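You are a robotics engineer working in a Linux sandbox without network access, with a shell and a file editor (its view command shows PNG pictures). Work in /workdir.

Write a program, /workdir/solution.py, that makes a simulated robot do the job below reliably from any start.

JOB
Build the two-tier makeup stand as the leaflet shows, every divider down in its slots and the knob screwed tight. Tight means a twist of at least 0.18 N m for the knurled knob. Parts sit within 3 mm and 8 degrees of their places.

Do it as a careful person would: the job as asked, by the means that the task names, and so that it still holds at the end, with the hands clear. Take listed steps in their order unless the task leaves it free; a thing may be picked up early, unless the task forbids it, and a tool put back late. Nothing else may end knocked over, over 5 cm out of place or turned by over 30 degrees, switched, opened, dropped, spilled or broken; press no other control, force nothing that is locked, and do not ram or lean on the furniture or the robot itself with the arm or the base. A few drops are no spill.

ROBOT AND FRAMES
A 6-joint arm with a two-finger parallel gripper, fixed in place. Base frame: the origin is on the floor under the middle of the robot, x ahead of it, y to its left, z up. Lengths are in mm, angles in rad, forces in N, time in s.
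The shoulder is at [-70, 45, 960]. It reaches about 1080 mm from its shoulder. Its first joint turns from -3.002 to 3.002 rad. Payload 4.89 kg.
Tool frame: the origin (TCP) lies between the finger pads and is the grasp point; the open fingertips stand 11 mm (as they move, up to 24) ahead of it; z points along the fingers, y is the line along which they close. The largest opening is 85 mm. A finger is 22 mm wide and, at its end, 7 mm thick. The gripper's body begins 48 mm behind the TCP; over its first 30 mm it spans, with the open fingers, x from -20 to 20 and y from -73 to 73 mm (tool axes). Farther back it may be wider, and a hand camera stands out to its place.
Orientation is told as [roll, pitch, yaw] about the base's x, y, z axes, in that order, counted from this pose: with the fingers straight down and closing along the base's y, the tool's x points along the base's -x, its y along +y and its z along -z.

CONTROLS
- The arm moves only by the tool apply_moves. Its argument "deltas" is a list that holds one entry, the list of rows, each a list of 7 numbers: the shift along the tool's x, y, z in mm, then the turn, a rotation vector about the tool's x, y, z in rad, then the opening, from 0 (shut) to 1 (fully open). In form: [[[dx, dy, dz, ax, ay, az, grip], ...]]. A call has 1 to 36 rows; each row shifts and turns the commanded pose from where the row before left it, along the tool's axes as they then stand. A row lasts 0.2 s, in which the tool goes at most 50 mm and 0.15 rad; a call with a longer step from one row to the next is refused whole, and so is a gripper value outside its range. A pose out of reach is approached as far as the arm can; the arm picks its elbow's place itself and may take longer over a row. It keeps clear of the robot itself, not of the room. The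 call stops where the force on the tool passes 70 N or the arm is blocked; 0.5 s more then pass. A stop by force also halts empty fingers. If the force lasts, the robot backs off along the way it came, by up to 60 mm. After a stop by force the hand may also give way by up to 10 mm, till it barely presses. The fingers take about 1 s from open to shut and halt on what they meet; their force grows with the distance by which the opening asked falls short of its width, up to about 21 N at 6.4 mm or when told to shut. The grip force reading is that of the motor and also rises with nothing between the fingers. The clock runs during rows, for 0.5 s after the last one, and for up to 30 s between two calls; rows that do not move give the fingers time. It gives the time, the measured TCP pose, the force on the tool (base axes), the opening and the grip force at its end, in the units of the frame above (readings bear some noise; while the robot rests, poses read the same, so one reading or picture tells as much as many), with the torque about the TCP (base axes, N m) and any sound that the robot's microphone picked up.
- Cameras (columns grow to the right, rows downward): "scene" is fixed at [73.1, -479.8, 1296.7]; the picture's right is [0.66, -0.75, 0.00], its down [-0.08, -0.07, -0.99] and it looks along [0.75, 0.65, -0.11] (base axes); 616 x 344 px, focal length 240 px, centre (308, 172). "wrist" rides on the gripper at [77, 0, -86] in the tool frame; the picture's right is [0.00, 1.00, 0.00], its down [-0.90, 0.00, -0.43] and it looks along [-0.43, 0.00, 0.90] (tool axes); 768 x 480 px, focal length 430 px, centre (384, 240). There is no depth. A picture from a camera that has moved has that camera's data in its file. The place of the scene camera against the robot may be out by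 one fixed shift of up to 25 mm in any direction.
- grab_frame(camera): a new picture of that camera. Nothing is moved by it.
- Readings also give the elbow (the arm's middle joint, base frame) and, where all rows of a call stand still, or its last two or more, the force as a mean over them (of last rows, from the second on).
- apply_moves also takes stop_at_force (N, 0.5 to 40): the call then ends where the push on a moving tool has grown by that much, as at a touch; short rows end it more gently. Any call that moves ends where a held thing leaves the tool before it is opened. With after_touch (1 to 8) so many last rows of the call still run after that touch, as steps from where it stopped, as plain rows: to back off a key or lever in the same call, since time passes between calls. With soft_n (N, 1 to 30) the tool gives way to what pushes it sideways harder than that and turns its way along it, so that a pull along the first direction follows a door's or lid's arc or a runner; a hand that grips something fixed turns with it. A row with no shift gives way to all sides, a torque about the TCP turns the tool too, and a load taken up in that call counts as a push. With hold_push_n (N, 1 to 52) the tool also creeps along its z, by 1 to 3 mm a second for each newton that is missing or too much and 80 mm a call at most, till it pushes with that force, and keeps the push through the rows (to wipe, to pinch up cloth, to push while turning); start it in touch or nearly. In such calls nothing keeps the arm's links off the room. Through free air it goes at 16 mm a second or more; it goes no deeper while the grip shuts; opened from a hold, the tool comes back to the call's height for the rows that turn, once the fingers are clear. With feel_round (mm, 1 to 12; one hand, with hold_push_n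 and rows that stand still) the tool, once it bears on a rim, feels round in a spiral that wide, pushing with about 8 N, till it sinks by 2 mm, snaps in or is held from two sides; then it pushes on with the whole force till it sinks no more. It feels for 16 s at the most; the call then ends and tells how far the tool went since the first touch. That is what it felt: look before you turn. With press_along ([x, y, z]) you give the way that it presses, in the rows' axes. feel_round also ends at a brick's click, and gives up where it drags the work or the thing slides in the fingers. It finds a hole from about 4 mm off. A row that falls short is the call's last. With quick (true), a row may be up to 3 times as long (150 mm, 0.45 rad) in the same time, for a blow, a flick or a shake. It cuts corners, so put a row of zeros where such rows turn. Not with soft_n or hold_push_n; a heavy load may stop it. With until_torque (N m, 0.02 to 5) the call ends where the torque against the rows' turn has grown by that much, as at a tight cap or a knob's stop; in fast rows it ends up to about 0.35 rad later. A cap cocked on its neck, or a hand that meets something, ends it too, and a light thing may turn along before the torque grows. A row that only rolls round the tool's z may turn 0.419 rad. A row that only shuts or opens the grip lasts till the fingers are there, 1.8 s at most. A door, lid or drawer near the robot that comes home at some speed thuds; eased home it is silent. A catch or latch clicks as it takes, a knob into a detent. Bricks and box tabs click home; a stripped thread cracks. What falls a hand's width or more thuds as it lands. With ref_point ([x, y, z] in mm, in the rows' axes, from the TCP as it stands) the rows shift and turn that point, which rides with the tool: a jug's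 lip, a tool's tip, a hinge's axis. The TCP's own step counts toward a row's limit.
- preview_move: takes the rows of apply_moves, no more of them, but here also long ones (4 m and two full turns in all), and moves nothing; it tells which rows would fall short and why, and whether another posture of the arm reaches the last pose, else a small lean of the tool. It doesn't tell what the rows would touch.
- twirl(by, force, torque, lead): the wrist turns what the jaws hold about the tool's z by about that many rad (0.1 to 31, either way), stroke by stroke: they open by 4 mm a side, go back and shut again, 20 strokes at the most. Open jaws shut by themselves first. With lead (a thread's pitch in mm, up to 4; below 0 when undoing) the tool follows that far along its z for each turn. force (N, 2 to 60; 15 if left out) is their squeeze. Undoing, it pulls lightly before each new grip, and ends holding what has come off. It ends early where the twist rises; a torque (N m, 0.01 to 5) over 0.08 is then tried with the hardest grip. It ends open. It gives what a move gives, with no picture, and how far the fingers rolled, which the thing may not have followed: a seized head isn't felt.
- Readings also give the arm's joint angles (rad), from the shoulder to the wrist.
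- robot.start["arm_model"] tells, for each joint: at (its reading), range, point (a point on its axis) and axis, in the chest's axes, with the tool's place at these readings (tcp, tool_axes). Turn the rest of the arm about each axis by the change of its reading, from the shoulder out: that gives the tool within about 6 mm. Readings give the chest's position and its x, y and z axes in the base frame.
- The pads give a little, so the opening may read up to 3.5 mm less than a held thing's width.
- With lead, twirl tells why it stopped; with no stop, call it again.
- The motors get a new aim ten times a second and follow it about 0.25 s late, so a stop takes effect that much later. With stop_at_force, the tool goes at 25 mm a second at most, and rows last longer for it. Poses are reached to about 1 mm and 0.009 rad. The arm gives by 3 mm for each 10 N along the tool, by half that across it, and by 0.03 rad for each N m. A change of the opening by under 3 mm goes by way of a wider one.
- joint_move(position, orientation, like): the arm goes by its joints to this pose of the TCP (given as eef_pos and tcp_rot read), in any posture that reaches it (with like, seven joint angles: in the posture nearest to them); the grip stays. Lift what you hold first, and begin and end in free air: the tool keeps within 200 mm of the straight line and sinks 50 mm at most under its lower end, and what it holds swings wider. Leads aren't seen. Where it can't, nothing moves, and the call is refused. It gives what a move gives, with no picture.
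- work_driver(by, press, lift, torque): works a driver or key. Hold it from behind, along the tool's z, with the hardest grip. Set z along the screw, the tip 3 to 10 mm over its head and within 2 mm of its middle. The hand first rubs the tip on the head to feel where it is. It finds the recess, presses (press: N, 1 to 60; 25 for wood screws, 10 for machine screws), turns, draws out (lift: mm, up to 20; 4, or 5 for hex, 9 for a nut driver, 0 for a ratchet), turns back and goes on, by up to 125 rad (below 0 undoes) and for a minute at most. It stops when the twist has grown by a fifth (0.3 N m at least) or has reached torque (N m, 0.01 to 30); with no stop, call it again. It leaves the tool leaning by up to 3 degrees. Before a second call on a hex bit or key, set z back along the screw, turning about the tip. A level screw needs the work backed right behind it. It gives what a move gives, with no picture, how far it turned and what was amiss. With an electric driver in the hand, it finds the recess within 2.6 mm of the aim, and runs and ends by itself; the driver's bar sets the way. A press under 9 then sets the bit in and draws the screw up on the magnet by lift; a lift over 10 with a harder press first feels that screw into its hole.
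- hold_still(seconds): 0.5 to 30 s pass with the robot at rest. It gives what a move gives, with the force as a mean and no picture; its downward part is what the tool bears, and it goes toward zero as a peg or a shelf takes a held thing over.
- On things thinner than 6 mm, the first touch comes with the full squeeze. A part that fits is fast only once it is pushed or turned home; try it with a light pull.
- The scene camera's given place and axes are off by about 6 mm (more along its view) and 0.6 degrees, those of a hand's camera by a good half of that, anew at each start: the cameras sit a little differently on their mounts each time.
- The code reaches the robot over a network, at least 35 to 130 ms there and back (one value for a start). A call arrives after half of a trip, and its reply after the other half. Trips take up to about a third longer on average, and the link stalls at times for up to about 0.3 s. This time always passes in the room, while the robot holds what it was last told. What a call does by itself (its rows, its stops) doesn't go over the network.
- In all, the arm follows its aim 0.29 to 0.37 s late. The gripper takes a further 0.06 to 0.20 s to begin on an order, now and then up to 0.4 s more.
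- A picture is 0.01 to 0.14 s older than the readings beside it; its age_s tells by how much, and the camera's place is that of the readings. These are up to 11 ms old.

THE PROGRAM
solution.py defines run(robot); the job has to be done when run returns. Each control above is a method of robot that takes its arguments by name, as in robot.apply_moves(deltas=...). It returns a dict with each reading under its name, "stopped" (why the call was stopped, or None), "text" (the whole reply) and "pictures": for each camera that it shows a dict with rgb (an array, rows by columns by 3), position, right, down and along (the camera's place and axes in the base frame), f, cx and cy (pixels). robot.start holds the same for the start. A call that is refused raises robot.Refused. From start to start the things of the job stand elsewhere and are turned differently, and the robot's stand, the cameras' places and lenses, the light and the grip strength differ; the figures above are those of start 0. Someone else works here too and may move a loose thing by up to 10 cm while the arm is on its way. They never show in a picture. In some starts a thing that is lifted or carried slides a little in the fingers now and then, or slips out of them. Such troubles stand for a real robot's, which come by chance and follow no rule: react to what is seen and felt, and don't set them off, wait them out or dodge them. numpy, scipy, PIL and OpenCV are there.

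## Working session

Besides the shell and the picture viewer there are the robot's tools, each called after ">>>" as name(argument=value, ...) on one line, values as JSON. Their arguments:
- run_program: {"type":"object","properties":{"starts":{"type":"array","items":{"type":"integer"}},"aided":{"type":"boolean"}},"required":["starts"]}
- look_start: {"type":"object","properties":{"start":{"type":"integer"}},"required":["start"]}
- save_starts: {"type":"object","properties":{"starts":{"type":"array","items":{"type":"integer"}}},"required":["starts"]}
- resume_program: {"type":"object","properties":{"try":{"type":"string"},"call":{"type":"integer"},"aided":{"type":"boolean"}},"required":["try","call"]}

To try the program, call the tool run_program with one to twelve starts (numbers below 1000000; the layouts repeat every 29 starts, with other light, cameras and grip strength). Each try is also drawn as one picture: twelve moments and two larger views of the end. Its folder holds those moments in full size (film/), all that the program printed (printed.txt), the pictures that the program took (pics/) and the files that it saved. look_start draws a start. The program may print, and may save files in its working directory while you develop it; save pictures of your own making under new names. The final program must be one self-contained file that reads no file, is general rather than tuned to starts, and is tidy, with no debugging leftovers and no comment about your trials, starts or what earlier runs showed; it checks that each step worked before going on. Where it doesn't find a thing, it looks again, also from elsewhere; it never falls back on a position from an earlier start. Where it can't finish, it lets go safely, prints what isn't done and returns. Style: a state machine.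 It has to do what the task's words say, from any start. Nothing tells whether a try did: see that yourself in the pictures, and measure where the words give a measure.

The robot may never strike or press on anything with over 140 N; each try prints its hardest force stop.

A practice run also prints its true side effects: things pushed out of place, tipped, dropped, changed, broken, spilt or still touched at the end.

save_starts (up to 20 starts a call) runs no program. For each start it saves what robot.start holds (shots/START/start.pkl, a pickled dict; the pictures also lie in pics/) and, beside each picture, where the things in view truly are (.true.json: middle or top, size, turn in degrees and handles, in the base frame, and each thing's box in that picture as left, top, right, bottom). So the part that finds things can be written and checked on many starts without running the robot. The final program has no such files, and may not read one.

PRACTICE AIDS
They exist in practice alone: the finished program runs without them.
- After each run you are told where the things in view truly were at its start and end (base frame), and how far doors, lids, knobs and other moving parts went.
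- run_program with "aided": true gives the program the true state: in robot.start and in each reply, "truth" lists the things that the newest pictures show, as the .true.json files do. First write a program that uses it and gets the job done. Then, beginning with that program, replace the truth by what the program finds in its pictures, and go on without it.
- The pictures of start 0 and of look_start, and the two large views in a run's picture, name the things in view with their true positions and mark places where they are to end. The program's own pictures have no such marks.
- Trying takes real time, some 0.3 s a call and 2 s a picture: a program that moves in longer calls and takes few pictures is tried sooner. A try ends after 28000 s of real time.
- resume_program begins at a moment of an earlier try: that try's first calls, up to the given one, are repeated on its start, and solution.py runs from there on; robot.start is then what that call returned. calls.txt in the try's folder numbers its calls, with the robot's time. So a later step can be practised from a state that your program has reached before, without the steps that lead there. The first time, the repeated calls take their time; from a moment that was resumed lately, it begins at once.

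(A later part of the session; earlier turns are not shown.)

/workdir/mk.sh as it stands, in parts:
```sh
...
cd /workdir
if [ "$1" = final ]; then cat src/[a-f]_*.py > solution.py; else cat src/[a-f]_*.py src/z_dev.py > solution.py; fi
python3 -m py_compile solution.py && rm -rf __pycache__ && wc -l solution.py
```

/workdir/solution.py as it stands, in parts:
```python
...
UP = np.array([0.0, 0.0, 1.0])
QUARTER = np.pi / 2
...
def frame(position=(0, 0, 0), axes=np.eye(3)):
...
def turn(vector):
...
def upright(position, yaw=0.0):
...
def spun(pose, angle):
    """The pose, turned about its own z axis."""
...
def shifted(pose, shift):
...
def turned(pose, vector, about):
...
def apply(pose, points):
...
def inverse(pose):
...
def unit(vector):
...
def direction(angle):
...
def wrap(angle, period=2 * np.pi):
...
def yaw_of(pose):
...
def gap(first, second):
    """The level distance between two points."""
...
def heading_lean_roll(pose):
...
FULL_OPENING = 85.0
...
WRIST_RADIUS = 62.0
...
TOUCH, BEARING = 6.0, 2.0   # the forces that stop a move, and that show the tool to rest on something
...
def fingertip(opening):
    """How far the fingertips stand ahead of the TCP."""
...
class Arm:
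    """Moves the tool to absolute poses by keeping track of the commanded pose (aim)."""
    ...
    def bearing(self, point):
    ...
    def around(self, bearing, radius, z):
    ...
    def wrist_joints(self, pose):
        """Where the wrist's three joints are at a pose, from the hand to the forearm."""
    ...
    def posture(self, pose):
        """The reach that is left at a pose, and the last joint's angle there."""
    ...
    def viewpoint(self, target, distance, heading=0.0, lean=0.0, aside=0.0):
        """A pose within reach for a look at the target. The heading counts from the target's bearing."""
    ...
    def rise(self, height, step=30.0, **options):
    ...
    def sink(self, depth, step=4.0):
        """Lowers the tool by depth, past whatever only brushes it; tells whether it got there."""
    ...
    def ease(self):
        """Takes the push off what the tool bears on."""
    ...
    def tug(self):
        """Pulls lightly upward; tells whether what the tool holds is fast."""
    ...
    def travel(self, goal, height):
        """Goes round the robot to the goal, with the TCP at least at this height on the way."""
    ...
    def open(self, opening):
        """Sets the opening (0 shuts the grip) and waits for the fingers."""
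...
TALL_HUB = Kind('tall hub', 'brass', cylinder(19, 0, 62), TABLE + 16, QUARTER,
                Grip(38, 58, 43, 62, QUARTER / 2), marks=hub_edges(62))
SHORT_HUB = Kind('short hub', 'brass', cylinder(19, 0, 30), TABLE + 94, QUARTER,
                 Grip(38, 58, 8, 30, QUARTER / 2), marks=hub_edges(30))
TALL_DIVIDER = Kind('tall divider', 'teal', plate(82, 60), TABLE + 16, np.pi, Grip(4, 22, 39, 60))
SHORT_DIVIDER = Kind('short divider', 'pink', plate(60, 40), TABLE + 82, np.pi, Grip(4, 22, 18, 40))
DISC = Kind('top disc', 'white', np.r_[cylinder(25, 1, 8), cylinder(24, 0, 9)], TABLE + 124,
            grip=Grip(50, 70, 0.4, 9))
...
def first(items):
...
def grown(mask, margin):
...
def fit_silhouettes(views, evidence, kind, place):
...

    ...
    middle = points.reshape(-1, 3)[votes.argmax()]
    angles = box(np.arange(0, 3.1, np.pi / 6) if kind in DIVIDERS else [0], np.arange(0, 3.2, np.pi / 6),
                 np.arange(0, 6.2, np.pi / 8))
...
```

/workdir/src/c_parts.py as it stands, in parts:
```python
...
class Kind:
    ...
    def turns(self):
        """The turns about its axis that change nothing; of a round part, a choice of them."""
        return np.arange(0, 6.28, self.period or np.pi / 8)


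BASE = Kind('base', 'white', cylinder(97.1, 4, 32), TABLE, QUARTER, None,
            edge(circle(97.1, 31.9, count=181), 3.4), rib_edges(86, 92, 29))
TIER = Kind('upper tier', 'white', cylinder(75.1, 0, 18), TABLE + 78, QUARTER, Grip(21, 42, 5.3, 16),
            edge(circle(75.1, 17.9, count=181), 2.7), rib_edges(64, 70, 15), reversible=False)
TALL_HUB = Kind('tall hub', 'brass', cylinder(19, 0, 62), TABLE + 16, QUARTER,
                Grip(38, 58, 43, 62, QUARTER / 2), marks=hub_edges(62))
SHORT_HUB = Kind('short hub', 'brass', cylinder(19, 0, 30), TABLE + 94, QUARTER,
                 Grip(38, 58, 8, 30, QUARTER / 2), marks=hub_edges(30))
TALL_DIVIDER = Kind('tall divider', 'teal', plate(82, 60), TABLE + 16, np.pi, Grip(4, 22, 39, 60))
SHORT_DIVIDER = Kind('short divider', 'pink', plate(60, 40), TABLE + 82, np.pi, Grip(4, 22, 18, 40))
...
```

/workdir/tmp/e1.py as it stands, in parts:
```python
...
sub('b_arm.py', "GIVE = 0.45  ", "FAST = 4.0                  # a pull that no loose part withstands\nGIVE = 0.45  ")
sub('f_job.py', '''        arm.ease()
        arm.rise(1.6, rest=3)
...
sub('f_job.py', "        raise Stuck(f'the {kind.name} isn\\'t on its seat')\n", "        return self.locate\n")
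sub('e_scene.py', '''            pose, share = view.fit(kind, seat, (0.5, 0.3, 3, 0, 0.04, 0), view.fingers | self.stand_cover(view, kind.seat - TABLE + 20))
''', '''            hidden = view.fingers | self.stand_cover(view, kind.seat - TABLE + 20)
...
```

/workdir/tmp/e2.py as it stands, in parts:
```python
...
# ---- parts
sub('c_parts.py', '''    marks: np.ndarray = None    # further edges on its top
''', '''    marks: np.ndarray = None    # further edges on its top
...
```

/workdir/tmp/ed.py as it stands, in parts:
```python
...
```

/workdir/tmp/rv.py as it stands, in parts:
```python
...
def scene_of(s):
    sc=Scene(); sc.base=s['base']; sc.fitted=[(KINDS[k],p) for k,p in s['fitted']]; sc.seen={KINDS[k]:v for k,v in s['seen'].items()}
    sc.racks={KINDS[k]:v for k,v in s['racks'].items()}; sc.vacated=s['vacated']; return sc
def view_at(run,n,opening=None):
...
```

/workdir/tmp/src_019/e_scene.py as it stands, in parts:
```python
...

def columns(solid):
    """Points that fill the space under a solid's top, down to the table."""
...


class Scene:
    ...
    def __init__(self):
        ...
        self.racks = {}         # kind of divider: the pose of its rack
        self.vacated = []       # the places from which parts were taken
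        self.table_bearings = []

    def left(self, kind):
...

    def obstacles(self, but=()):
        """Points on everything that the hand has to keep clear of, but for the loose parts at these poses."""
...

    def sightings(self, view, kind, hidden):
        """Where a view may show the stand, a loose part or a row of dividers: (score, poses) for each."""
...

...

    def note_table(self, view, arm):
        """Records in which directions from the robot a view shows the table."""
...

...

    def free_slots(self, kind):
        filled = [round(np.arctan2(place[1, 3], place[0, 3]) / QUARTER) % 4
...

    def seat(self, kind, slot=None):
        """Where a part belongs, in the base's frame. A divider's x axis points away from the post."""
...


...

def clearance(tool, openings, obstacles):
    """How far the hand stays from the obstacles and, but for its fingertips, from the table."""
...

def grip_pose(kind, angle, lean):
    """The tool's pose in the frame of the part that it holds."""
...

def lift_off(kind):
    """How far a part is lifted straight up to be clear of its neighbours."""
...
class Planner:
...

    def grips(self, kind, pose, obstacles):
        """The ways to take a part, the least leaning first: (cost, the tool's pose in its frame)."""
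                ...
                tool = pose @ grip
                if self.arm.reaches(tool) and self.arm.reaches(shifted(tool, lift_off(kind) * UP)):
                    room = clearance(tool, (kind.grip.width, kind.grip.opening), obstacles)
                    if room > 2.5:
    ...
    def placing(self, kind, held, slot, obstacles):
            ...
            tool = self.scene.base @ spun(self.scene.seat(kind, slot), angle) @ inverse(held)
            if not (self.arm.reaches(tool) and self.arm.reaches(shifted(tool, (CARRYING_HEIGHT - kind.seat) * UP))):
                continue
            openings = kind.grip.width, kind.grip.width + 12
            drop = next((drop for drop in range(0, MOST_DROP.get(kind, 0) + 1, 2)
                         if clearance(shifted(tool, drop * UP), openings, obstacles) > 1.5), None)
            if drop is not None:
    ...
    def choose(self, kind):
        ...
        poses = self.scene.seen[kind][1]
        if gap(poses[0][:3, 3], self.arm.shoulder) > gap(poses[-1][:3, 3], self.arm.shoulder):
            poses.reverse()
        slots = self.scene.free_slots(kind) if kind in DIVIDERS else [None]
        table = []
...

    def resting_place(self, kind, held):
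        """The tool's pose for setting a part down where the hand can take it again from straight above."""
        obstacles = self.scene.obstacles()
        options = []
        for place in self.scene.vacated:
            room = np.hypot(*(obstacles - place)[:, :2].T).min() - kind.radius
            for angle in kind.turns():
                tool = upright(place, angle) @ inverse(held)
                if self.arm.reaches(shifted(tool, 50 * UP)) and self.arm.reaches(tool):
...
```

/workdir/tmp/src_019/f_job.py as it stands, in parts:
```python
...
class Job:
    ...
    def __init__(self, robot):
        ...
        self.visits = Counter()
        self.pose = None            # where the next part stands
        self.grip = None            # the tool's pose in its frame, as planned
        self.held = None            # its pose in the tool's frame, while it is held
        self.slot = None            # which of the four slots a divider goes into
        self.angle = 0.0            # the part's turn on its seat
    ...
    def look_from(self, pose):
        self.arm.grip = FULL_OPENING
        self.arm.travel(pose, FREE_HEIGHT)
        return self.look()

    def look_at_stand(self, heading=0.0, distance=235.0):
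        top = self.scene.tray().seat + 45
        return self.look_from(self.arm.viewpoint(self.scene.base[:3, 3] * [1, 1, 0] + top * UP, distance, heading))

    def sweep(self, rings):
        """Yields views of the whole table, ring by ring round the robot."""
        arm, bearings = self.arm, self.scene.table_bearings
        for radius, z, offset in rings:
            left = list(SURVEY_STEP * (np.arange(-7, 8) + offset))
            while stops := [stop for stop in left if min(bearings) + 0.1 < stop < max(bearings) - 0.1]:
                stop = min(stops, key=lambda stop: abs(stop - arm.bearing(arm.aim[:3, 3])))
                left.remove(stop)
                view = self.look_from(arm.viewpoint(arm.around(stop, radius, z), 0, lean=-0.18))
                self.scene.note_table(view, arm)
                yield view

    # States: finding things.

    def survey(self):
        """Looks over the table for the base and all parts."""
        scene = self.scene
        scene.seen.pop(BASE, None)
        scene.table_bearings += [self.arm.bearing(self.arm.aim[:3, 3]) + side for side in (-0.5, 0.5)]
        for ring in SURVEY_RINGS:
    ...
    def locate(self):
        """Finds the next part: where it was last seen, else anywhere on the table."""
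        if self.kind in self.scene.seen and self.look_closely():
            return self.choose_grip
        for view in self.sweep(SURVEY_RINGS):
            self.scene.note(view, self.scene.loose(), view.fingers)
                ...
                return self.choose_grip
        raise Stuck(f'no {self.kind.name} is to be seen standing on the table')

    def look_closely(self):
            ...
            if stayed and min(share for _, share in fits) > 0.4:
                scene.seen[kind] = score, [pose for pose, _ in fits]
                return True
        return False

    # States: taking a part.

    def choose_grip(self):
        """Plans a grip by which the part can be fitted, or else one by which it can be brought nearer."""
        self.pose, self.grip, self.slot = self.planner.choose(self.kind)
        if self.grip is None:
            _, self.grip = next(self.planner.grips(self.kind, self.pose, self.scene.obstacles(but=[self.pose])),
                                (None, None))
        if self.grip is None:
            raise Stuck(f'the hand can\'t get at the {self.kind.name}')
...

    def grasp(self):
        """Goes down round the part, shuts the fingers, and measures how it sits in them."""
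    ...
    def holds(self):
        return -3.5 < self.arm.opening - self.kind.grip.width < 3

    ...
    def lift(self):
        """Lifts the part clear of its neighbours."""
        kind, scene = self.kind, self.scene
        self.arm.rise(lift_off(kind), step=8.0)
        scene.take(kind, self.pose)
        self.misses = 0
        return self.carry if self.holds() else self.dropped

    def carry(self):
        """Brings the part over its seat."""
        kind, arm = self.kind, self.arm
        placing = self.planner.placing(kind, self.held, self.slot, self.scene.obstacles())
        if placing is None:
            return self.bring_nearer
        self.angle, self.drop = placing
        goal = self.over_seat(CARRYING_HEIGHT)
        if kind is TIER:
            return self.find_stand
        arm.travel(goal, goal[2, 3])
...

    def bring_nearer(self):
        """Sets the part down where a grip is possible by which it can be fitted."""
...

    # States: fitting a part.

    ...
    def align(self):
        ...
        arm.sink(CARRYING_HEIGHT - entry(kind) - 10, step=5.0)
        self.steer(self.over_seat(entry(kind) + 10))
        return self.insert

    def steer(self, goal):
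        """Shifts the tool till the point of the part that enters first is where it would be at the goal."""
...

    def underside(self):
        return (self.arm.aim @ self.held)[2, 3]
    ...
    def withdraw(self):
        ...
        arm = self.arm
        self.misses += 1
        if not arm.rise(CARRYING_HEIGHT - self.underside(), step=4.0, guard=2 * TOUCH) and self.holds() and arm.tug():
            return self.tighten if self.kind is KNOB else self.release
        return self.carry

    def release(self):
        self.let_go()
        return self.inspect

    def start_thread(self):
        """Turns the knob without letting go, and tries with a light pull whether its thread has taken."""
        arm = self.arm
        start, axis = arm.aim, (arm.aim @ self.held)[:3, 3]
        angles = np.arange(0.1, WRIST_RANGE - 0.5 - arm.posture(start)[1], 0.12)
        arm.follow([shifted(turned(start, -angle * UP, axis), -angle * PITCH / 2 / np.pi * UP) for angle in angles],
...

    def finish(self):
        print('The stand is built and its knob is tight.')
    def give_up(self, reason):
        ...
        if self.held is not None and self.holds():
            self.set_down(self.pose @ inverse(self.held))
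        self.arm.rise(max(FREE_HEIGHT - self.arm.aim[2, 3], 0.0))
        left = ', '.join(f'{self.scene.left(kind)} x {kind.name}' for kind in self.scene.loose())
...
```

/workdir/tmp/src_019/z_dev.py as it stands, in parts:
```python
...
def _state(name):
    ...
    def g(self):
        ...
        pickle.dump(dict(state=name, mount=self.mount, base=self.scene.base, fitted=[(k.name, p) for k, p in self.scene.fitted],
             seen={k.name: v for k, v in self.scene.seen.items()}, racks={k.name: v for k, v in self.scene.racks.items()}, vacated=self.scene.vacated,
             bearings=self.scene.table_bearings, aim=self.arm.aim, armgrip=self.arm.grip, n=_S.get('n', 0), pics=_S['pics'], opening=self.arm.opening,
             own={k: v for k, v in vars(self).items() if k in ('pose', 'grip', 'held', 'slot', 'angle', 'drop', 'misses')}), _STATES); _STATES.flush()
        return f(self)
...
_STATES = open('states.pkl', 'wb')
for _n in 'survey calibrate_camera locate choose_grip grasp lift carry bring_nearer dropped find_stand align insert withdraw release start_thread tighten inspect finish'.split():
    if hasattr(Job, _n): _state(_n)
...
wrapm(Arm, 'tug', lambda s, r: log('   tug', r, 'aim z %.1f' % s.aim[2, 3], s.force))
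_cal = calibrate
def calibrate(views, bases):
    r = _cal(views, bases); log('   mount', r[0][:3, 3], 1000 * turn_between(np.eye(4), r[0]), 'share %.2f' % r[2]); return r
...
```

```bash
cd /workdir/tmp && cat > e3.py <<'E'
from ed import *
# ---- parts: poses of a part that lies anyhow
sub('c_parts.py', '''        return np.arange(0, 6.28, self.period or np.pi / 8)
''', '''        return np.arange(0, 6.28, self.period or np.pi / 8)

    def plainest(self, pose):
        """The pose of the same outline in which the part's top is highest and a round part's x axis is level."""
        if self.reversible and pose[2, 2] < 0:
            pose = pose @ turned(np.eye(4), [np.pi, 0, 0], self.middle)
        return pose if self in DIVIDERS else spun(pose, np.arctan2(-pose[2, 0], pose[2, 1]))

    def disorder(self, up):
        """How far the part is from standing upright (0), when this direction of its own points up."""
        return 1 - (abs(up[2]) if self.reversible else up[2]) + 0.3 * abs(up[1])
''')
# ---- scene
sub('e_scene.py', "def columns(solid):", '''CELL = 8.0
CELLS = np.dstack(np.meshgrid(*[CELL * np.arange(-160, 160)] * 2, TABLE, indexing='ij'))    # a map at table height
LEAFLET_FROM, LEAFLET_SLOPE = 830.0, 2.0    # the leaflet leans back, at least this far from the robot


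def columns(solid):''')
sub('e_scene.py', '''        self.vacated = []       # the places from which parts were taken
        self.table_bearings = []
''', '''        self.table = np.zeros(CELLS.shape[:2], bool)    # the cells in which the bare table has been seen
''')
cut('e_scene.py', "    def obstacles(self, but=()):", "    def sightings(", '''    def things(self, but=()):
        """(colour, convex solid) for all that is known to stand on the table, but for loose parts at these poses."""
        colours = ['white', 'white'] + [kind.colour for kind, _ in self.fitted]
        things = [(colour, apply(self.base, solid)) for colour, solid in zip(colours, self.stand())]
        things += [('brass', apply(pose, RACKS[kind])) for kind, pose in self.racks.items()]
        return things + [(kind.colour, apply(pose, kind.body)) for kind, (_, poses) in self.seen.items()
                         for pose in poses if kind is not BASE and not any(pose is other for other in but)]

    def obstacles(self, but=()):
        """Points on the things that the hand has to keep clear of."""
        return np.concatenate([columns(solid) for _, solid in self.things(but)])

    def note_table(self, view):
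        other = ~grown(~grown(~view.masks['table'], 10), 8)
        self.table |= view.shows(view.project(CELLS.reshape(-1, 3)), other).reshape(self.table.shape)

    def leaflet_heights(self):
        """How high the leaflet may stand over each cell: it rises from where it begins to hide the table."""
        hidden = largest_patch(~largest_patch(self.table)) & (np.hypot(CELLS[..., 0], CELLS[..., 1]) > LEAFLET_FROM)
        return LEAFLET_SLOPE * CELL * np.maximum(depth_in(hidden) - 1, 0)

    def leaflet(self):
        """Points on the leaflet's face."""
        heights = self.leaflet_heights()
        return (CELLS + heights[..., None] * UP)[(heights > 0) & (heights < 280)]

    def leaflet_cover(self, view):
        spots = view.on_level(np.dstack(np.indices(view.size)[::-1]), TABLE)
        rows, cols = np.clip(np.rint((spots - CELLS[0, 0]) / CELL), 0, len(CELLS) - 1).astype(int).T[:2]
        return (self.leaflet_heights() > 0)[rows.T, cols.T]

''')
cut('e_scene.py', "    def note_table(self, view, arm):", "    def free_slots(", '''    def take(self, kind):
        """Forgets where the next part of this kind was."""
        score, poses = self.seen.pop(kind, (0.0, []))
        if poses and self.left(kind) > 1:
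            self.seen[kind] = score, poses[1 - self.left(kind):]

    def stray_evidence(self, view, kind):
        """How much each pixel speaks for showing a part of this kind that is none of the known things."""
        things = self.things()
        known = view.cover([solid for colour, solid in things if colour == kind.colour], 5)
        return np.float32(np.select([known | view.fingers | self.leaflet_cover(view),
                                     closed(view.masks[kind.colour], 7),
                                     view.cover([solid for _, solid in things])], [0, 1, -0.3], -1))

    def stray_places(self, view, kind):
        """Where a view shows patches that may be a stray part of this kind."""
        patches = grown(depth_in(self.stray_evidence(view, kind) > 0) > 1.5, 1)
        _, _, stats, pixels = cv2.connectedComponentsWithStats(np.uint8(patches))
        places = view.on_level(pixels[1:], TABLE + 20)
        areas = stats[1:, cv2.CC_STAT_AREA] * (np.linalg.norm(places - view.camera[:3, 3], axis=1) / view.focal) ** 2
        return list(places[(areas > 150) & (areas < 40000)])

    def measure_stray(self, views, kind, place):
        """The pose of a part of this kind that lies anyhow near a place, or None."""
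        evidence = [self.stray_evidence(view, kind) for view in views]
        pose, match = fit_silhouettes(views, evidence, kind, place)
        sights = [(view, grown(layer == 0, 1) | (layer < 0) & (layer > -1) & ~grown(layer > 0, 4))
                  for view, layer in zip(views, evidence)]
        doubt = np.array([2, 2, 2, 0.05, 0.05, 0.05 * (kind in DIVIDERS)])
        pose, share = fit_edges(sights, kind, pose, doubt, marks=False)
        pose = kind.plainest(pose)
        up = np.rint(pose[2, :3] / 1.9925)     # the part's axis that is within 0.09 rad of upright, if any
        up = np.sign(pose[2, :3]) * (np.abs(pose[2, :3]) > np.cos(0.09))
        level = turned(pose, np.cross(pose[:3, :3] @ up, UP), apply(pose, kind.middle))
        drop = min(FLOORS - kind.heights(level).min(), key=abs)
        if up.any() and abs(drop) < 2.5:
            doubt *= np.r_[up == 0, up != 0]
            pose, share = fit_edges(sights, kind, shifted(level, drop * UP), doubt, (3, 2), marks=False)
        return pose if match > 0.6 and share > 0.4 else None

    def confirm(self, views, kind, slot):
        """Records a part as fitted if the views, the last of them new, show it on its seat; tells whether they do."""
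        fitted = self.fitted
        self.fitted = fitted + [(kind, self.seat(kind, slot))]
        shown = self.track(views[-1], views[-1].fingers)
        self.fitted = fitted
        if not shown:
            return False
        seat = self.base @ self.seat(kind, slot)
        if kind in DIVIDERS:
            sights = [(view, view.fingers | self.stand_cover(view, kind.seat - TABLE + 20)) for view in views]
            doubt = 1.5, 0.5, 3, 0, 0.04, 0.01
        else:
            sights = [(view, view.fingers) for view in views]
            doubt = 0.3, 0.3, 3, 0, 0, 0.03 * bool(kind.period)
        pose, share = fit_edges(sights, kind, seat, doubt)
        if share < 0.4 or np.abs(kind.heights(pose) - kind.heights(seat)).max() > 2.5:
            return False
        self.fitted = fitted + [(kind, inverse(self.base) @ upright(np.r_[pose[:2, 3], kind.seat], yaw_of(pose)))]
        return True

''')
sub('e_scene.py', "        up = np.rint(pose[2, :3] / 1.9925)     # the part's axis that is within 0.09 rad of upright, if any\n        up = np.sign(pose[2, :3]) * (np.abs(pose[2, :3]) > np.cos(0.09))\n",
    "        up = np.sign(pose[2, :3]) * (np.abs(pose[2, :3]) > np.cos(0.09))    # its axis that is about upright, if any\n")
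# ---- planner
cut('e_scene.py', "def clearance(tool, openings, obstacles):", "def grip_pose(", '''def spread(width):
    """The opening with which the fingers just come free of a part."""
    return min(width + 12, FULL_OPENING)


def lowest_fingertip(tool, width):
    return apply(tool, box((-11, 11), (-width / 2 - 7, width / 2 + 7), (fingertip(width),)))[:, 2].min()


''')
sub('e_scene.py', "def lift_off(kind):", '''def pinches(kind, pose):
    """The ways to shut the fingers on a part that lies anyhow.

    Each is the width, the tool's pose in the part's frame, and the line along which they close, in that frame.
    """
    waist = 15 * UP if kind in (TIER, KNOB) else kind.middle
    floor = kind.heights(pose).min() + (5.0 if kind is TIER else 0.3)
    lines = [direction(angle) for angle in np.arange(0, 3.1, QUARTER if kind in DIVIDERS else np.pi / 8)]
    for line in lines + [UP] * (kind is not TIER):
        width = TIER.grip.width if kind is TIER else np.ptp(kind.body @ line)
        for sign, lean in itertools.product((1, -1), np.arange(-8, 9) / 8):
            across = sign * pose[:3, :3] @ line
            if abs(across[2]) < 0.35:
                down = unit(across * across[2] - UP)
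                axes = np.c_[np.cross(across, down), across, down] @ turn([0, lean, 0])
                tool = frame(apply(pose, waist) - (fingertip(width) - 9) * axes[:, 2], axes)
                tool = shifted(tool, max(floor - lowest_fingertip(tool, width), 0) * UP)
                if apply(inverse(tool) @ pose, kind.body)[:, 2].min() > -45 or kind is TIER and abs(lean) < 0.4:
                    yield width, inverse(pose) @ tool, line


def lift_off(kind):''')
sub('e_scene.py', '''    def grips(self, kind, pose, obstacles):''', '''    def clearance(self, tool, openings, obstacles):
        """How far the hand and wrist stay from the obstacles and, but for the fingers, from the table."""
        blocks = np.concatenate([hand_blocks(opening) for opening in openings])
        points = apply(inverse(tool), obstacles)
        points[:, 1] = np.abs(points[:, 1])
        points = points[(points[:, 1] < 90) & (np.abs(points[:, 0]) < 120)][:, None]
        outside = np.maximum(np.maximum(blocks[:, 0] - points, points - blocks[:, 1]), 0)
        body = apply(tool, np.concatenate([box(*block.T) for block in blocks[-2:]]))
        joints = self.arm.wrist_joints(tool)
        wrist = min(np.linalg.norm(obstacles - joints[:, None], axis=2).min(), joints[:, 2].min() - TABLE)
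        return min(np.linalg.norm(outside, axis=2).min(initial=20.0), body[:, 2].min() - TABLE - 5, wrist - WRIST_RADIUS)

    def reaches(self, tool, lift):
        return self.arm.reaches(tool) and self.arm.reaches(shifted(tool, lift * UP))

    def grips(self, kind, pose, obstacles):''')
sub('e_scene.py', '''                if self.arm.reaches(tool) and self.arm.reaches(shifted(tool, lift_off(kind) * UP)):
                    room = clearance(''', '''                if self.reaches(tool, lift_off(kind)):
                    room = self.clearance(''')
sub('e_scene.py', "if not (self.arm.reaches(tool) and self.arm.reaches(shifted(tool, (CARRYING_HEIGHT - kind.seat) * UP))):", "if not self.reaches(tool, CARRYING_HEIGHT - kind.seat):")
sub('e_scene.py', "kind.grip.width, kind.grip.width + 12\n", "kind.grip.width, spread(kind.grip.width)\n")
sub('e_scene.py', "if clearance(shifted(tool, drop", "if self.clearance(shifted(tool, drop")
sub('e_scene.py', '''        if gap(poses[0][:3, 3], self.arm.shoulder) > gap(poses[-1][:3, 3], self.arm.shoulder):
            poses.reverse()
''', '')
cut('e_scene.py', "    def resting_place(self, kind, held):", None, '''    def free_places(self, kind, obstacles):
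        """A choice of places on the bare table with room round a part, at an easy distance; the best first."""
        margins = CELL * depth_in(largest_patch(self.scene.table))[::4, ::4]
        places, margins = CELLS[::4, ::4][margins > 30], margins[margins > 30]
        rooms = cKDTree(obstacles[:, :2]).query(places[:, :2])[0] - kind.radius
        costs = np.abs(gap(places.T, self.arm.shoulder) - 660) / 3 - np.minimum(rooms, 90) - np.minimum(margins, 70)
        fit = (rooms > 15) & (margins > kind.radius) & (gap(places.T, self.scene.base[:3, 3]) > BASE.radius)
        return places[fit][np.argsort(costs[fit])][:24:3]

    def resting_place(self, kind, held, width, axes, obstacles):
        """The tool's pose for setting a held part down in a free place, with its axes turned so, or None."""
        corners = kind.body @ axes.T
        tool = frame(-(axes @ kind.middle) * [1, 1, 0] - corners[:, 2].min() * UP, axes) @ inverse(held)
        if lowest_fingertip(tool, width) < -0.5:
            return None
        for place in self.free_places(kind, obstacles):
            tools = [upright(place, yaw) @ tool for yaw in np.arange(16) * np.pi / 8]
            rooms = [(min(self.clearance(option, (spread(width),), obstacles), 15), option) for option in tools
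                     if self.reaches(option, 60)]
            costs = [(abs(self.arm.posture(option)[1]) - room, option) for room, option in rooms if room > 5]
            if costs:
                return min(costs, key=first)[1]
        return None

    def retrieval(self, kind, pose):
        """How to take a part that can't be fitted from where it lies, and set it down as upright as may be.

        Gives the width, the tool's pose in the part's frame and the tool's pose for setting it down, or None.
        """
        obstacles = np.r_[self.scene.obstacles(but=[pose]), self.scene.leaflet()]
        near = obstacles[gap(obstacles.T, pose[:3, 3]) < 450]
        options = []
        for width, grip, line in pinches(kind, pose):
            tool = pose @ grip
            room = self.clearance(tool, (width, spread(width)), near) if self.reaches(tool, 60) else 0
            other = direction(0) if line is UP else UP
            for up in (other, -other, np.cross(line, other), np.cross(other, line)) if room > 1 else ():
                leans = np.arccos(np.clip([-tool[2, 2], -up @ grip[:3, 2]], -1, 1))
                if leans[1] < 1.05:
                    cost = 10 * kind.disorder(up) + leans.max() + 2 / room + 0.02 * abs(self.arm.posture(tool)[1])
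                    options.append((cost, width, grip, np.array([line, np.cross(up, line), up])))
        for _, width, grip, axes in sorted(options, key=first)[:30]:
            rest = self.resting_place(kind, inverse(grip), width, axes, obstacles)
            if rest is not None:
                return width, grip, rest
        return None
''')
# ---- job
sub('f_job.py', '''        self.pose = None            # where the next part stands
''', '''        self.bearings = []          # in which to look for the table at first
        self.pose = None            # where the next part stands
        self.astray = False         # whether it has left its first place
        self.width = 0.0            # across which it is held
''')
sub('f_job.py', '''        self.slot = None  ''', '''        self.rest = None            # the tool's pose for setting it down on the table
        self.slot = None  ''')
sub('f_job.py', '''        self.arm.travel(pose, FREE_HEIGHT)
        return self.look()
''', '''        self.arm.travel(pose, FREE_HEIGHT)
        view = self.look()
        self.scene.note_table(view)
        return view
''')
cut('f_job.py', "    def sweep(self, rings):", "    # States: finding things.", '''    def sweep(self, rings):
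        """Yields views of the whole table, ring by ring round the robot."""
        arm = self.arm

        def over_table(stops):
            cells = CELLS[largest_patch(self.scene.table)].T
            bearings = np.r_[self.bearings, arm.bearing(cells)[np.abs(gap(cells, arm.shoulder) - 750) < 250]]
            return [stop for stop in stops if bearings.min() + 0.1 < stop < bearings.max() - 0.1]

        for radius, z, offset in rings:
            left = list(SURVEY_STEP * (np.arange(-7, 8) + offset))
            while stops := over_table(left):
                stop = min(stops, key=lambda stop: abs(stop - arm.bearing(arm.aim[:3, 3])))
                left.remove(stop)
                yield self.look_from(arm.viewpoint(arm.around(stop, radius, z), 0, lean=-0.18))

''')
sub('f_job.py', "        scene.table_bearings += [", "        self.bearings += [")
sub('f_job.py', '''        if self.kind in self.scene.seen and self.look_closely():
            return self.choose_grip
        for view in self.sweep(SURVEY_RINGS):''', '''        if self.astray or self.visits[self.locate] > 4:
            return self.search
        if self.kind in self.scene.seen and self.look_closely():
            return self.choose_grip
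        for view in self.sweep(SURVEY_RINGS):''')
sub('f_job.py', "        raise Stuck(f'no {self.kind.name} is to be seen standing on the table')\n", "        return self.search\n")
sub('f_job.py', '''                scene.seen[kind] = score, [pose for pose, _ in fits]
                return True
        return False
''', '''                poses = [pose for pose, _ in fits]
                scene.seen[kind] = score, min(poses, poses[::-1], key=lambda row: gap(row[0][:3, 3], arm.shoulder))
                return True
        return False

    def search(self):
        """Finds a part that is astray, however it lies: first where it was last, then anywhere on the table."""
        kind, scene, arm = self.kind, self.scene, self.arm
        self.astray = True
        scene.take(kind)
        last = np.r_[(scene.base if self.pose is None else self.pose)[:2, 3], TABLE]
        nearby = (self.look_from(arm.viewpoint(last, 400, heading)) for heading in (0, 1.6, -1.6))
        tried = []
        for view in itertools.chain(nearby, self.sweep(SURVEY_RINGS)):
            scene.track(view, view.fingers)
            for place in sorted(scene.stray_places(view, kind), key=lambda place: gap(place, last)):
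                if gap(place, arm.shoulder) < 1100 and all(gap(place, other) > 40 for other in tried):
                    tried.append(place)
                    views = [self.look_from(arm.viewpoint(place + 20 * UP, 270, heading, 0.1))
                             for heading in (-1.9, 0, 1.9)]
                    pose = scene.measure_stray(views, kind, place)
                    if pose is not None:
                        return self.found(pose, views[1])
        raise Stuck(f'no {kind.name} is to be seen')

    def found(self, pose, view):
        """Records a stray part's pose, and gives the state that takes it."""
        kind, scene = self.kind, self.scene
        standing = pose[2, 2] > 0.9999 and pose[2, 3] < RACK_FLOOR + 1
        self.pose = view.measure(kind, pose, view.fingers)[0] if standing and kind.period == QUARTER else pose
        scene.seen[kind] = 1.0, [self.pose] + scene.seen.get(kind, (0.0, []))[1]
        return self.choose_grip if standing else self.retrieve
''')
cut('f_job.py', "    def choose_grip(self):", "    def grasp(self):", '''    def choose_grip(self):
        """Plans a grip by which the part can be fitted."""
        self.pose, self.grip, self.slot = self.planner.choose(self.kind)
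        self.width = self.kind.grip.width
        return self.retrieve if self.grip is None else self.grasp

''')
sub('f_job.py', "self.arm.opening - self.kind.grip.width < 3", "self.arm.opening - self.width < 3")
sub('f_job.py', '''        kind, scene = self.kind, self.scene
        self.arm.rise(lift_off(kind), step=8.0)
        scene.take(kind, self.pose)
        self.misses = 0
''', '''        self.arm.rise(lift_off(self.kind), step=8.0)
        self.scene.take(self.kind)
        self.misses = 0
''')
sub('f_job.py', '''        placing = self.planner.placing(kind, self.held, self.slot, self.scene.obstacles())
        if placing is None:
            return self.bring_nearer
''', '''        obstacles = self.scene.obstacles()
        placing = self.planner.placing(kind, self.held, self.slot, obstacles)
        if placing is None:
            self.rest = self.planner.resting_place(kind, self.held, self.width, np.eye(3), obstacles)
            return self.set_down
''')
cut('f_job.py', "    def bring_nearer(self):", "    # States: fitting a part.", '''    def retrieve(self):
        """Takes up a part that has fallen over, or can't be fitted from where it stands, to set it down better."""
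        kind, arm = self.kind, self.arm
        plan = self.planner.retrieval(kind, self.pose)
        if plan is None:
            raise Stuck(f'the hand can\\'t get at the {kind.name}')
        self.width, self.grip, self.rest = plan
        tool, hover = self.pose @ self.grip, np.ptp(kind.heights(self.pose)) + 12
        arm.grip = spread(self.width)
        arm.travel(shifted(tool, hover * UP), FREE_HEIGHT)
        view = self.look()
        if view.fit(kind, self.pose, (1, 1, 1, 0, 0, 0), view.fingers, (3, 2), marks=False)[1] < 0.25:
            return self.search
        arm.line(shifted(tool, hover * UP), step=2.0)
        arm.sink(hover - 7, step=2.0)
        self.steer(shifted(tool, 7 * UP), np.zeros(3), tool[:3, :2], (1.0, 0.5))
        arm.sink(7, step=1.0)
        arm.open(0)
        if not self.holds():
            arm.open(spread(self.width))
            arm.rise(hover, step=6.0)
            return self.search
        self.held = inverse(self.look().tool) @ self.pose
        self.scene.take(kind)
        arm.rise(hover, step=6.0)
        return self.set_down

    def set_down(self):
        """Sets the held part down on the table."""
        kind, arm = self.kind, self.arm
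        if self.rest is None:
            raise Stuck(f'there is no place to set the {kind.name} down')
        above = shifted(self.rest, 20 * UP)
        if self.holds():
            arm.travel(above, CARRYING_HEIGHT + kind.radius + 40)
        if not self.holds():
            return self.dropped
        self.look()
        arm.line(above, step=2.0)
        self.lay_down(28)
        return self.search

    def lay_down(self, depth):
        self.arm.sink(depth, step=1.5)
        self.pose = self.arm.aim @ self.held
        self.let_go()

    def let_go(self):
        self.arm.ease()
        self.arm.open(spread(self.width))
        self.arm.rise(30, step=6.0)
        self.held = None

    def dropped(self):
        """Starts anew on a part that has left the fingers. Over the stand, it may have fallen into place."""
        self.pose, self.held = self.arm.aim @ self.held, None
        seat = self.scene.base @ self.scene.seat(self.kind, self.slot or 0)
        return self.inspect if gap(self.pose[:3, 3], seat[:3, 3]) < 10 else self.search

''')
sub('f_job.py', '''        self.steer(self.over_seat(entry(kind) + 10))
        return self.insert
''', '''        goal, seat = self.over_seat(entry(kind) + 10), scene.base @ scene.seat(kind, self.slot)
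        thin = kind in DIVIDERS
        entering = (goal @ self.held)[:3, 3] - thin * kind.radius * seat[:3, 0]
        self.steer(goal, apply(inverse(goal), entering), seat[:3, :2], (0.9, 0.35) if thin else 0.6)
        return self.insert
''')
cut('f_job.py', "    def steer(self, goal):", "    def underside(self):", '''    def steer(self, goal, point, axes, tolerance):
        """Shifts the tool level till a point of its frame is where it would be at the goal, along two axes."""
        for _ in range(3):
            error = (apply(goal, point) - apply(self.look().tool, point)) * [1, 1, 0]
            if np.all(np.abs(error @ axes) < tolerance):
                break
            self.arm.line(shifted(self.arm.aim, error))

''')
cut('f_job.py', "        kind, scene = self.kind, self.scene\n        for heading, distance in ((0, 235), (0.8", "    def finish(self):", '''        kind, scene = self.kind, self.scene
        self.pose, views = scene.base @ scene.seat(kind, self.slot or 0), []
        for heading, distance in ((0, 235), (1.2, 235), (-1.2, 235), (0, 400), (0, 235)):
            if kind in DIVIDERS:
                heading += wrap(yaw_of(self.pose) + QUARTER - self.arm.bearing(self.pose[:3, 3]), np.pi)
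            last, view = scene.base, self.look_at_stand(heading, distance)
            views.append(view)
            if scene.confirm(views, kind, self.slot or 0):
                self.visits.clear()
                self.astray, self.pose = False, None
                return self.locate if scene.loose() else self.finish
            if gap(last[:3, 3], scene.base[:3, 3]) > 2:
                views = []
        return self.search

''')
sub('f_job.py', "            self.set_down(self.pose @ inverse(self.held))\n", '''            tool = self.pose @ inverse(self.held)
            self.arm.travel(shifted(tool, lift_off(self.kind) * UP), CARRYING_HEIGHT + self.kind.radius + 40)
            self.lay_down(lift_off(self.kind) + 2)
''')
s=open('/workdir/src/f_job.py').read().replace('self.slot or 0','self.slot').replace("self.slot = None            # which","self.slot = 0               # which"); open('/workdir/src/f_job.py','w').write(s)
sub('e_scene.py', "if kind in DIVIDERS else [None]", "if kind in DIVIDERS else [0]")
sub('e_scene.py', "def seat(self, kind, slot=None):", "def seat(self, kind, slot):")
# ---- dev
sub('z_dev.py', "vacated=self.scene.vacated,\n             bearings=self.scene.table_bearings,", "table=np.packbits(self.scene.table),\n             bearings=self.bearings,")
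sub('z_dev.py', "('pose', 'grip', 'held', 'slot', 'angle', 'drop', 'misses')", "('pose', 'grip', 'held', 'slot', 'angle', 'drop', 'misses', 'astray', 'width', 'rest')")
sub('z_dev.py', "carry bring_nearer dropped", "carry search retrieve set_down dropped")
sub('z_dev.py', "_cal = calibrate\n", '''def PP(kind, p): return 'None' if p is None else 'mid[%.1f %.1f %.1f] up[%.2f %.2f %.2f] low %.1f ' % (*apply(p, kind.middle), *p[2, :3], kind.heights(p).min()) + truth_near(kind, p)
_fs, _fe = fit_silhouettes, fit_edges
def fit_silhouettes(views, evidence, kind, place):
    r = _fs(views, evidence, kind, place); log('   p%d silhouette' % _S['pics'], place[:2], PP(kind, r[0]), 'match %.2f' % r[1]); return r
def fit_edges(sights, kind, pose, *a, **k):
    r = _fe(sights, kind, pose, *a, **k)
    if sys._getframe(1).f_code.co_name in ('confirm', 'measure_stray'): log('      p%d edges' % _S['pics'], len(sights), kind.name, PP(kind, r[0]), 'share %.2f' % r[1], 'dz %.1f' % np.abs(kind.heights(r[0]) - kind.heights(pose)).max())
    return r
wrapm(Planner, 'retrieval', lambda s, r, kind, pose: log('   plan', r and ('width %.0f' % r[0], np.array(heading_lean_roll(pose @ r[1])), np.array(heading_lean_roll(r[2])), PP(kind, r[2] @ inverse(r[1])))))
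_cal = calibrate
''')
E
python3 e3.py && sed -i "s/sc.vacated=s\['vacated'\]; return sc/sc.table=np.unpackbits(s['table']).reshape(sc.table.shape)>0 if 'table' in s else sc.table; return sc/" rv.py && sh ../mk.sh && python3 -m pyflakes ../solution.py 2>&1 | head; awk 'length>120{print FILENAME": "FNR}' ../src/[a-f]*.py
```

```text
1720 solution.py
python3.13: No module named pyflakes
../src/e_scene.py: 300
```

```bash
cd /workdir/tmp && cat > e4.py <<'E'
from ed import *
sub('e_scene.py', '''        wrist = min(np.linalg.norm(obstacles - joints[:, None], axis=2).min(), joints[:, 2].min() - TABLE)
        return min(np.linalg.norm(outside, axis=2).min(initial=20.0), body[:, 2].min() - TABLE - 5, wrist - WRIST_RADIUS)
''', '''        wrist = min(np.linalg.norm(obstacles - joints[:, None], axis=2).min(), joints[:, 2].min() - TABLE)
        hand = min(np.linalg.norm(outside, axis=2).min(initial=20.0), body[:, 2].min() - TABLE - 5)
        return min(hand, wrist - WRIST_RADIUS)
''')
sub('f_job.py', '''        arm = self.arm
        self.misses += 1
        if not arm.rise(CARRYING_HEIGHT - self.underside(), step=4.0, guard=2 * TOUCH) and self.holds() and arm.tug():
            return self.tighten if self.kind is KNOB else self.release
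        return self.carry
''', '''        self.misses += 1
        if self.comes_free(CARRYING_HEIGHT - self.underside()):
            return self.carry
        return self.tighten if self.kind is KNOB else self.release

    def comes_free(self, height):
        """Lifts the held part without pulling hard; tells whether it isn't fast."""
        arm, goal = self.arm, shifted(self.arm.aim, height * UP)
        if not arm.line(goal, step=4.0, guard=TOUCH) and self.holds():
            if arm.tug():
                return False
            arm.line(goal, step=4.0)
        return True
''')
sub('f_job.py', '''        self.scene.take(kind)
        arm.rise(hover, step=6.0)
        return self.set_down
''', '''        self.scene.take(kind)
        if not self.comes_free(hover):
            self.let_go()
            raise Stuck(f'the {kind.name} is stuck')
        return self.set_down
''')
E
python3 e4.py
cat > ../src/zz_test.py <<'E'

# ---- drop test (practice only): drops each kind once and lets the program stand it up again
_TESTS = TESTS_HERE
_T = dict(i=0, dropped=False)
Job.kind = property(lambda s: _TESTS[min(_T['i'], len(_TESTS) - 1)])
Scene.loose = lambda s: [k for k in dict.fromkeys(LEAFLET) if k not in _TESTS[:_T['i']]]
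_carry, _choose = Job.carry, Job.choose_grip
def carry(self):
    if _T['dropped']: return _carry(self)
    _T['dropped'] = True
    rng = np.random.default_rng(int(abs(self.robot.start['eef_pos'][0]) * 10 + abs(self.robot.start['ft_force'][0]) * 1000) + _T['i'])
    arm = self.arm; here = arm.aim; base = self.scene.base[:3, 3]
    way = (base - here[:3, 3]) * [1, 1, 0]; d = np.linalg.norm(way)
    go = rng.uniform(*SHARE_HERE) * d
    p = shifted(here, max(go - 40, 0) * unit(way) + (CARRYING_HEIGHT - self.underside()) * UP)
    arm.travel(p, p[2, 3])
    arm.grip = min(self.width + 6, 85)
    arm.line(turned(shifted(p, 60 * unit(way)), rng.uniform(-0.25, 0.25) * UP, p[:3, 3]))
    log('TEST drop', self.kind.name, 'at %.0f from the base' % (d - go))
    return self.dropped
def _next(self, verdict):
    log('TEST', verdict, self.kind.name)
    _T['i'] += 1; _T['dropped'] = False; self.visits.clear(); self.astray, self.pose = False, None
    return self.locate if _T['i'] < len(_TESTS) else None
def choose_grip(self):
    return _next(self, 'OK') if _T['dropped'] else _choose(self)
Job.carry, Job.choose_grip = carry, choose_grip
def _run(self):
    state = self.survey
    while state:
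        try:
            self.visits[state] += 1
            if self.visits[state] > 6: raise Stuck('visits')
            state = state()
        except Stuck as reason:
            self.arm.rise(max(FREE_HEIGHT - self.arm.aim[2, 3], 0.0)); self.held = None
            state = _next(self, 'FAILED (%s)' % reason)
Job.run = _run
E
cat > ../mktest.sh <<'E'
#!/bin/sh
# sh mktest.sh "[KNOB, DISC]" "(0.1, 0.6)"
cd /workdir
cat src/[a-f]_*.py src/z_dev.py > solution.py; sed "s/TESTS_HERE/$1/; s/SHARE_HERE/$2/" src/zz_test.py >> solution.py
python3 -m py_compile solution.py && rm -rf __pycache__ && wc -l solution.py
E
cat > t22.py <<'E'
# planner check on synthetic lying parts
from rv import *
import time
run='019_start30'; S=states(run); s=[x for x in S if x['state']=='choose_grip'][0]
sc=scene_of(s)
for n in range(1,s['pics']+1):
    sc.note_table(View(picture(run,n),s['mount'],85.3))
import pickle
st=pickle.load(open('/workdir/shots/1/start.pkl','rb')); arm=Arm(Fake(st)); pl=Planner(arm,sc)
h=sc.leaflet_heights(); im=np.dstack([np.clip(h,0,255),sc.table*120,largest_patch(sc.table)*120]).astype(np.uint8)
for p in sc.obstacles(): im[int(p[0]/8+160.5),int(p[1]/8+160.5)]=255
for p in pl.free_places(TALL_HUB,sc.obstacles()): im[int(p[0]/8+160.5),int(p[1]/8+160.5)]=(255,255,0)
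Image.fromarray(cv2.resize(im[140:,130:],None,fx=4,fy=4,interpolation=0)).save('m.png')
rng=np.random.default_rng(0)
for kind,rot in ((TALL_HUB,[QUARTER,0,0]),(SHORT_HUB,[QUARTER,0,0]),(KNOB,[QUARTER,0,0]),(KNOB,[np.pi,0,0]),(TALL_DIVIDER,[QUARTER,0,0]),(TALL_DIVIDER,[0,QUARTER,0]),(SHORT_DIVIDER,[QUARTER,0,0]),(TIER,[0.2,0,0]),(DISC,[0.3,0,0])):
    for place in ((430,470),(470,740)):
        p=upright((*place,0),rng.uniform(0,6.28))@frame((0,0,0),turn(rot)); p=shifted(p,(TABLE-kind.heights(p).min())*UP-(p[:3,:3]@kind.middle)*[1,1,0]); p=kind.plainest(p)
        t=time.time(); r=pl.retrieval(kind,p)
        print(kind.name,p[2,:3],'%.1fs'%(time.time()-t),r and (round(r[0]),np.array(heading_lean_roll(p@r[1])),np.array(heading_lean_roll(r[2])),(r[2]@inverse(r[1]))[2,:3],r[2][:3,3]))
E
python3 t22.py
```

```text
tall hub [0. 1. 0.] 0.1s (38, array([-0.71, -0.75,  0.  ]), array([-0.  ,  0.82, -0.  ]), array([ 0.,  0., -1.]), array([693.82, 128.  , 780.49]))
tall hub [0. 1. 0.] 0.4s (38, array([-3.02, -0.75,  0.  ]), array([-0.  ,  0.82,  0.  ]), array([ 0.,  0., -1.]), array([693.82, 128.  , 780.49]))
short hub [0. 1. 0.] 0.7s (30, array([ 0.26, -0.88, -0.  ]), array([-0. ,  0.7, -0. ]), array([ 1.,  0., -0.]), array([694.56, 128.  , 770.3 ]))
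short hub [0. 1. 0.] 0.7s (38, array([-1.47, -0.88,  0.  ]), array([-0. ,  0.7, -0. ]), array([ 0., -0.,  1.]), array([695.08, 128.  , 765.68]))
knob [0. 1. 0.] 0.4s (25, array([-1.18, -0.88, -0.  ]), array([-0. ,  0.7,  0. ]), array([1., 0., 0.]), array([694.33, 125.5 , 766.58]))
knob [0. 1. 0.] 0.1s (30, array([1.02, 0.62, 0.  ]), array([-0.  , -0.95, -0.  ]), array([-0.,  0.,  1.]), array([715.94, 128.  , 763.62]))
knob [ 0.  0. -1.] 1.6s (30, array([-2.08,  0.62,  0.  ]), array([-0.  , -0.95,  0.  ]), array([-0.92,  0.38,  0.  ]), array([717.48, 128.  , 763.62]))
knob [ 0.  0. -1.] 0.9s (30, array([1.83, 0.62, 0.  ]), array([-0.  , -0.95, -0.  ]), array([ 0.92, -0.38,  0.  ]), array([717.48, 128.  , 763.62]))
tall divider [0. 1. 0.] 0.4s (60, array([ 0.27, -0.75,  0.  ]), array([-0.  ,  0.82, -0.  ]), array([-1., -0.,  0.]), array([716.25, 128.  , 787.86]))
tall divider [0. 1. 0.] 0.4s (60, array([-0.41, -0.  , -0.  ]), array([-0., -0.,  0.]), array([-0.,  1., -0.]), array([736.  , 128.  , 759.37]))
tall divider [-1.  0.  0.] 0.2s (4, array([-1.16, -0.75, -0.  ]), array([-0.  ,  0.82,  0.  ]), array([-0., -0.,  1.]), array([724.74, 128.  , 780.48]))
tall divider [-1.  0.  0.] 0.1s (4, array([-3.12, -0.75,  0.  ]), array([-0.  ,  0.82, -0.  ]), array([ 0.,  0., -1.]), array([724.74, 128.  , 780.48]))
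short divider [0. 1. 0.] 0.4s (40, array([-0.9 , -0.75, -0.  ]), array([-0.  ,  0.82, -0.  ]), array([ 1., -0., -0.]), array([713.61, 128.  , 779.29]))
short divider [0. 1. 0.] 0.4s (60, array([1.78, 0.63, 0.  ]), array([ 0.79, -0.95, -0.  ]), array([0., 0., 1.]), array([750.29, 142.29, 765.88]))
upper tier [0.   0.2  0.98] 0.4s (21, array([-0.13,  0.12,  0.  ]), array([-0.  , -0.07,  0.  ]), array([-0., -0.,  1.]), array([769.15, 128.  , 770.25]))
upper tier [0.   0.2  0.98] 0.4s (21, array([-0.47, -0.12,  0.  ]), array([-0.  ,  0.07,  0.  ]), array([ 0., -0.,  1.]), array([766.85, 128.  , 770.25]))
top disc [0.   0.3  0.96] 0.4s (50, array([-0.08,  0.12,  0.21]), array([-0.  , -0.09, -0.  ]), array([-0., -0.,  1.]), array([706.28, 129.18, 761.99]))
top disc [0.   0.3  0.96] 0.4s (50, array([ 1.04, -0.12, -0.21]), array([-0.  ,  0.09,  0.  ]), array([-0.,  0.,  1.]), array([701.72, 126.82, 761.99]))
```

View /workdir/tmp/m.png

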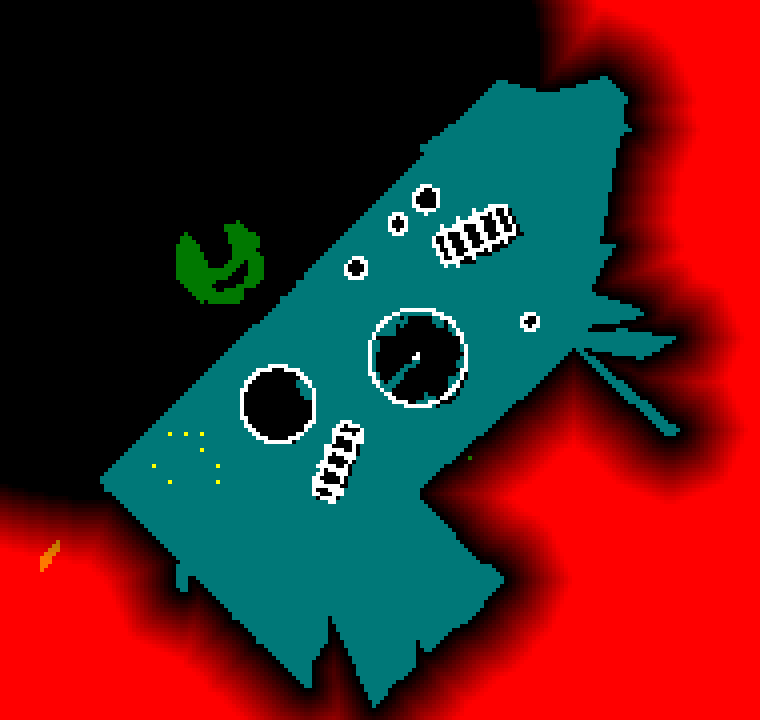

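```bash
cd /workdir/tmp && cat > e5.py <<'E'
from ed import *
sub('c_parts.py', "+ 0.3 * abs(up[1])\n", "+ 0.3 * abs(up[1]) * (self in DIVIDERS)\n")
sub('e_scene.py', '''        costs = np.abs(gap(places.T, self.arm.shoulder) - 660) / 3 - np.minimum(rooms, 90) - np.minimum(margins, 70)
        fit = (rooms > 15) & (margins > kind.radius) & (gap(places.T, self.scene.base[:3, 3]) > BASE.radius)
''', '''        ways = gap(places.T, self.scene.base[:3, 3])
        costs = np.maximum(gap(places.T, self.arm.shoulder), 660) / 3 + ways / 12
        costs -= np.minimum(rooms, 70) + np.minimum(margins, 70) / 2
        fit = (rooms > 15) & (margins > kind.radius) & (ways > BASE.radius)
''')
E
python3 e5.py; python3 t22.py | cut -c1-200 | head -8; sh ../mktest.sh "[SHORT_DIVIDER, TALL_HUB, TALL_DIVIDER]" "(0.15, 0.5)"
```

```text
tall hub [0. 1. 0.] 0.1s (38, array([-0.71, -0.75,  0.  ]), array([0.39, 0.82, 0.  ]), array([ 0.,  0., -1.]), array([470.59, 412.1 , 780.49]))
tall hub [0. 1. 0.] 0.4s (38, array([-3.02, -0.75,  0.  ]), array([0.39, 0.82, 0.  ]), array([ 0.,  0., -1.]), array([470.59, 412.1 , 780.49]))
short hub [0. 1. 0.] 0.2s (30, array([ 0.26, -0.  , -0.  ]), array([ 0.39, -0.  ,  0.  ]), array([ 0.,  1., -0.]), array([480.  , 416.  , 773.73]))
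short hub [0. 1. 0.] 0.7s (38, array([-1.47, -0.88,  0.  ]), array([0.39, 0.7 , 0.  ]), array([ 0., -0.,  1.]), array([471.76, 412.59, 765.68]))
knob [0. 1. 0.] 0.2s (30, array([ 0.39, -0.  ,  0.  ]), array([0.39, 0.  , 0.  ]), array([ 0.,  1., -0.]), array([477.69, 415.04, 769.73]))
knob [0. 1. 0.] 0.1s (30, array([1.02, 0.62, 0.  ]), array([-0.39, -0.95, -0.  ]), array([-0., -0.,  1.]), array([491.03, 411.43, 763.62]))
knob [ 0.  0. -1.] 3.0s (30, array([2.63, 0.62, 0.  ]), array([-0.39, -0.95, -0.  ]), array([-0.38, -0.92,  0.  ]), array([492.45, 410.84, 763.62]))
knob [ 0.  0. -1.] 3.1s (30, array([1.83, 0.62, 0.  ]), array([-0.39, -0.95, -0.  ]), array([ 0.92, -0.38,  0.  ]), array([492.45, 410.84, 763.62]))
1771 solution.py
```

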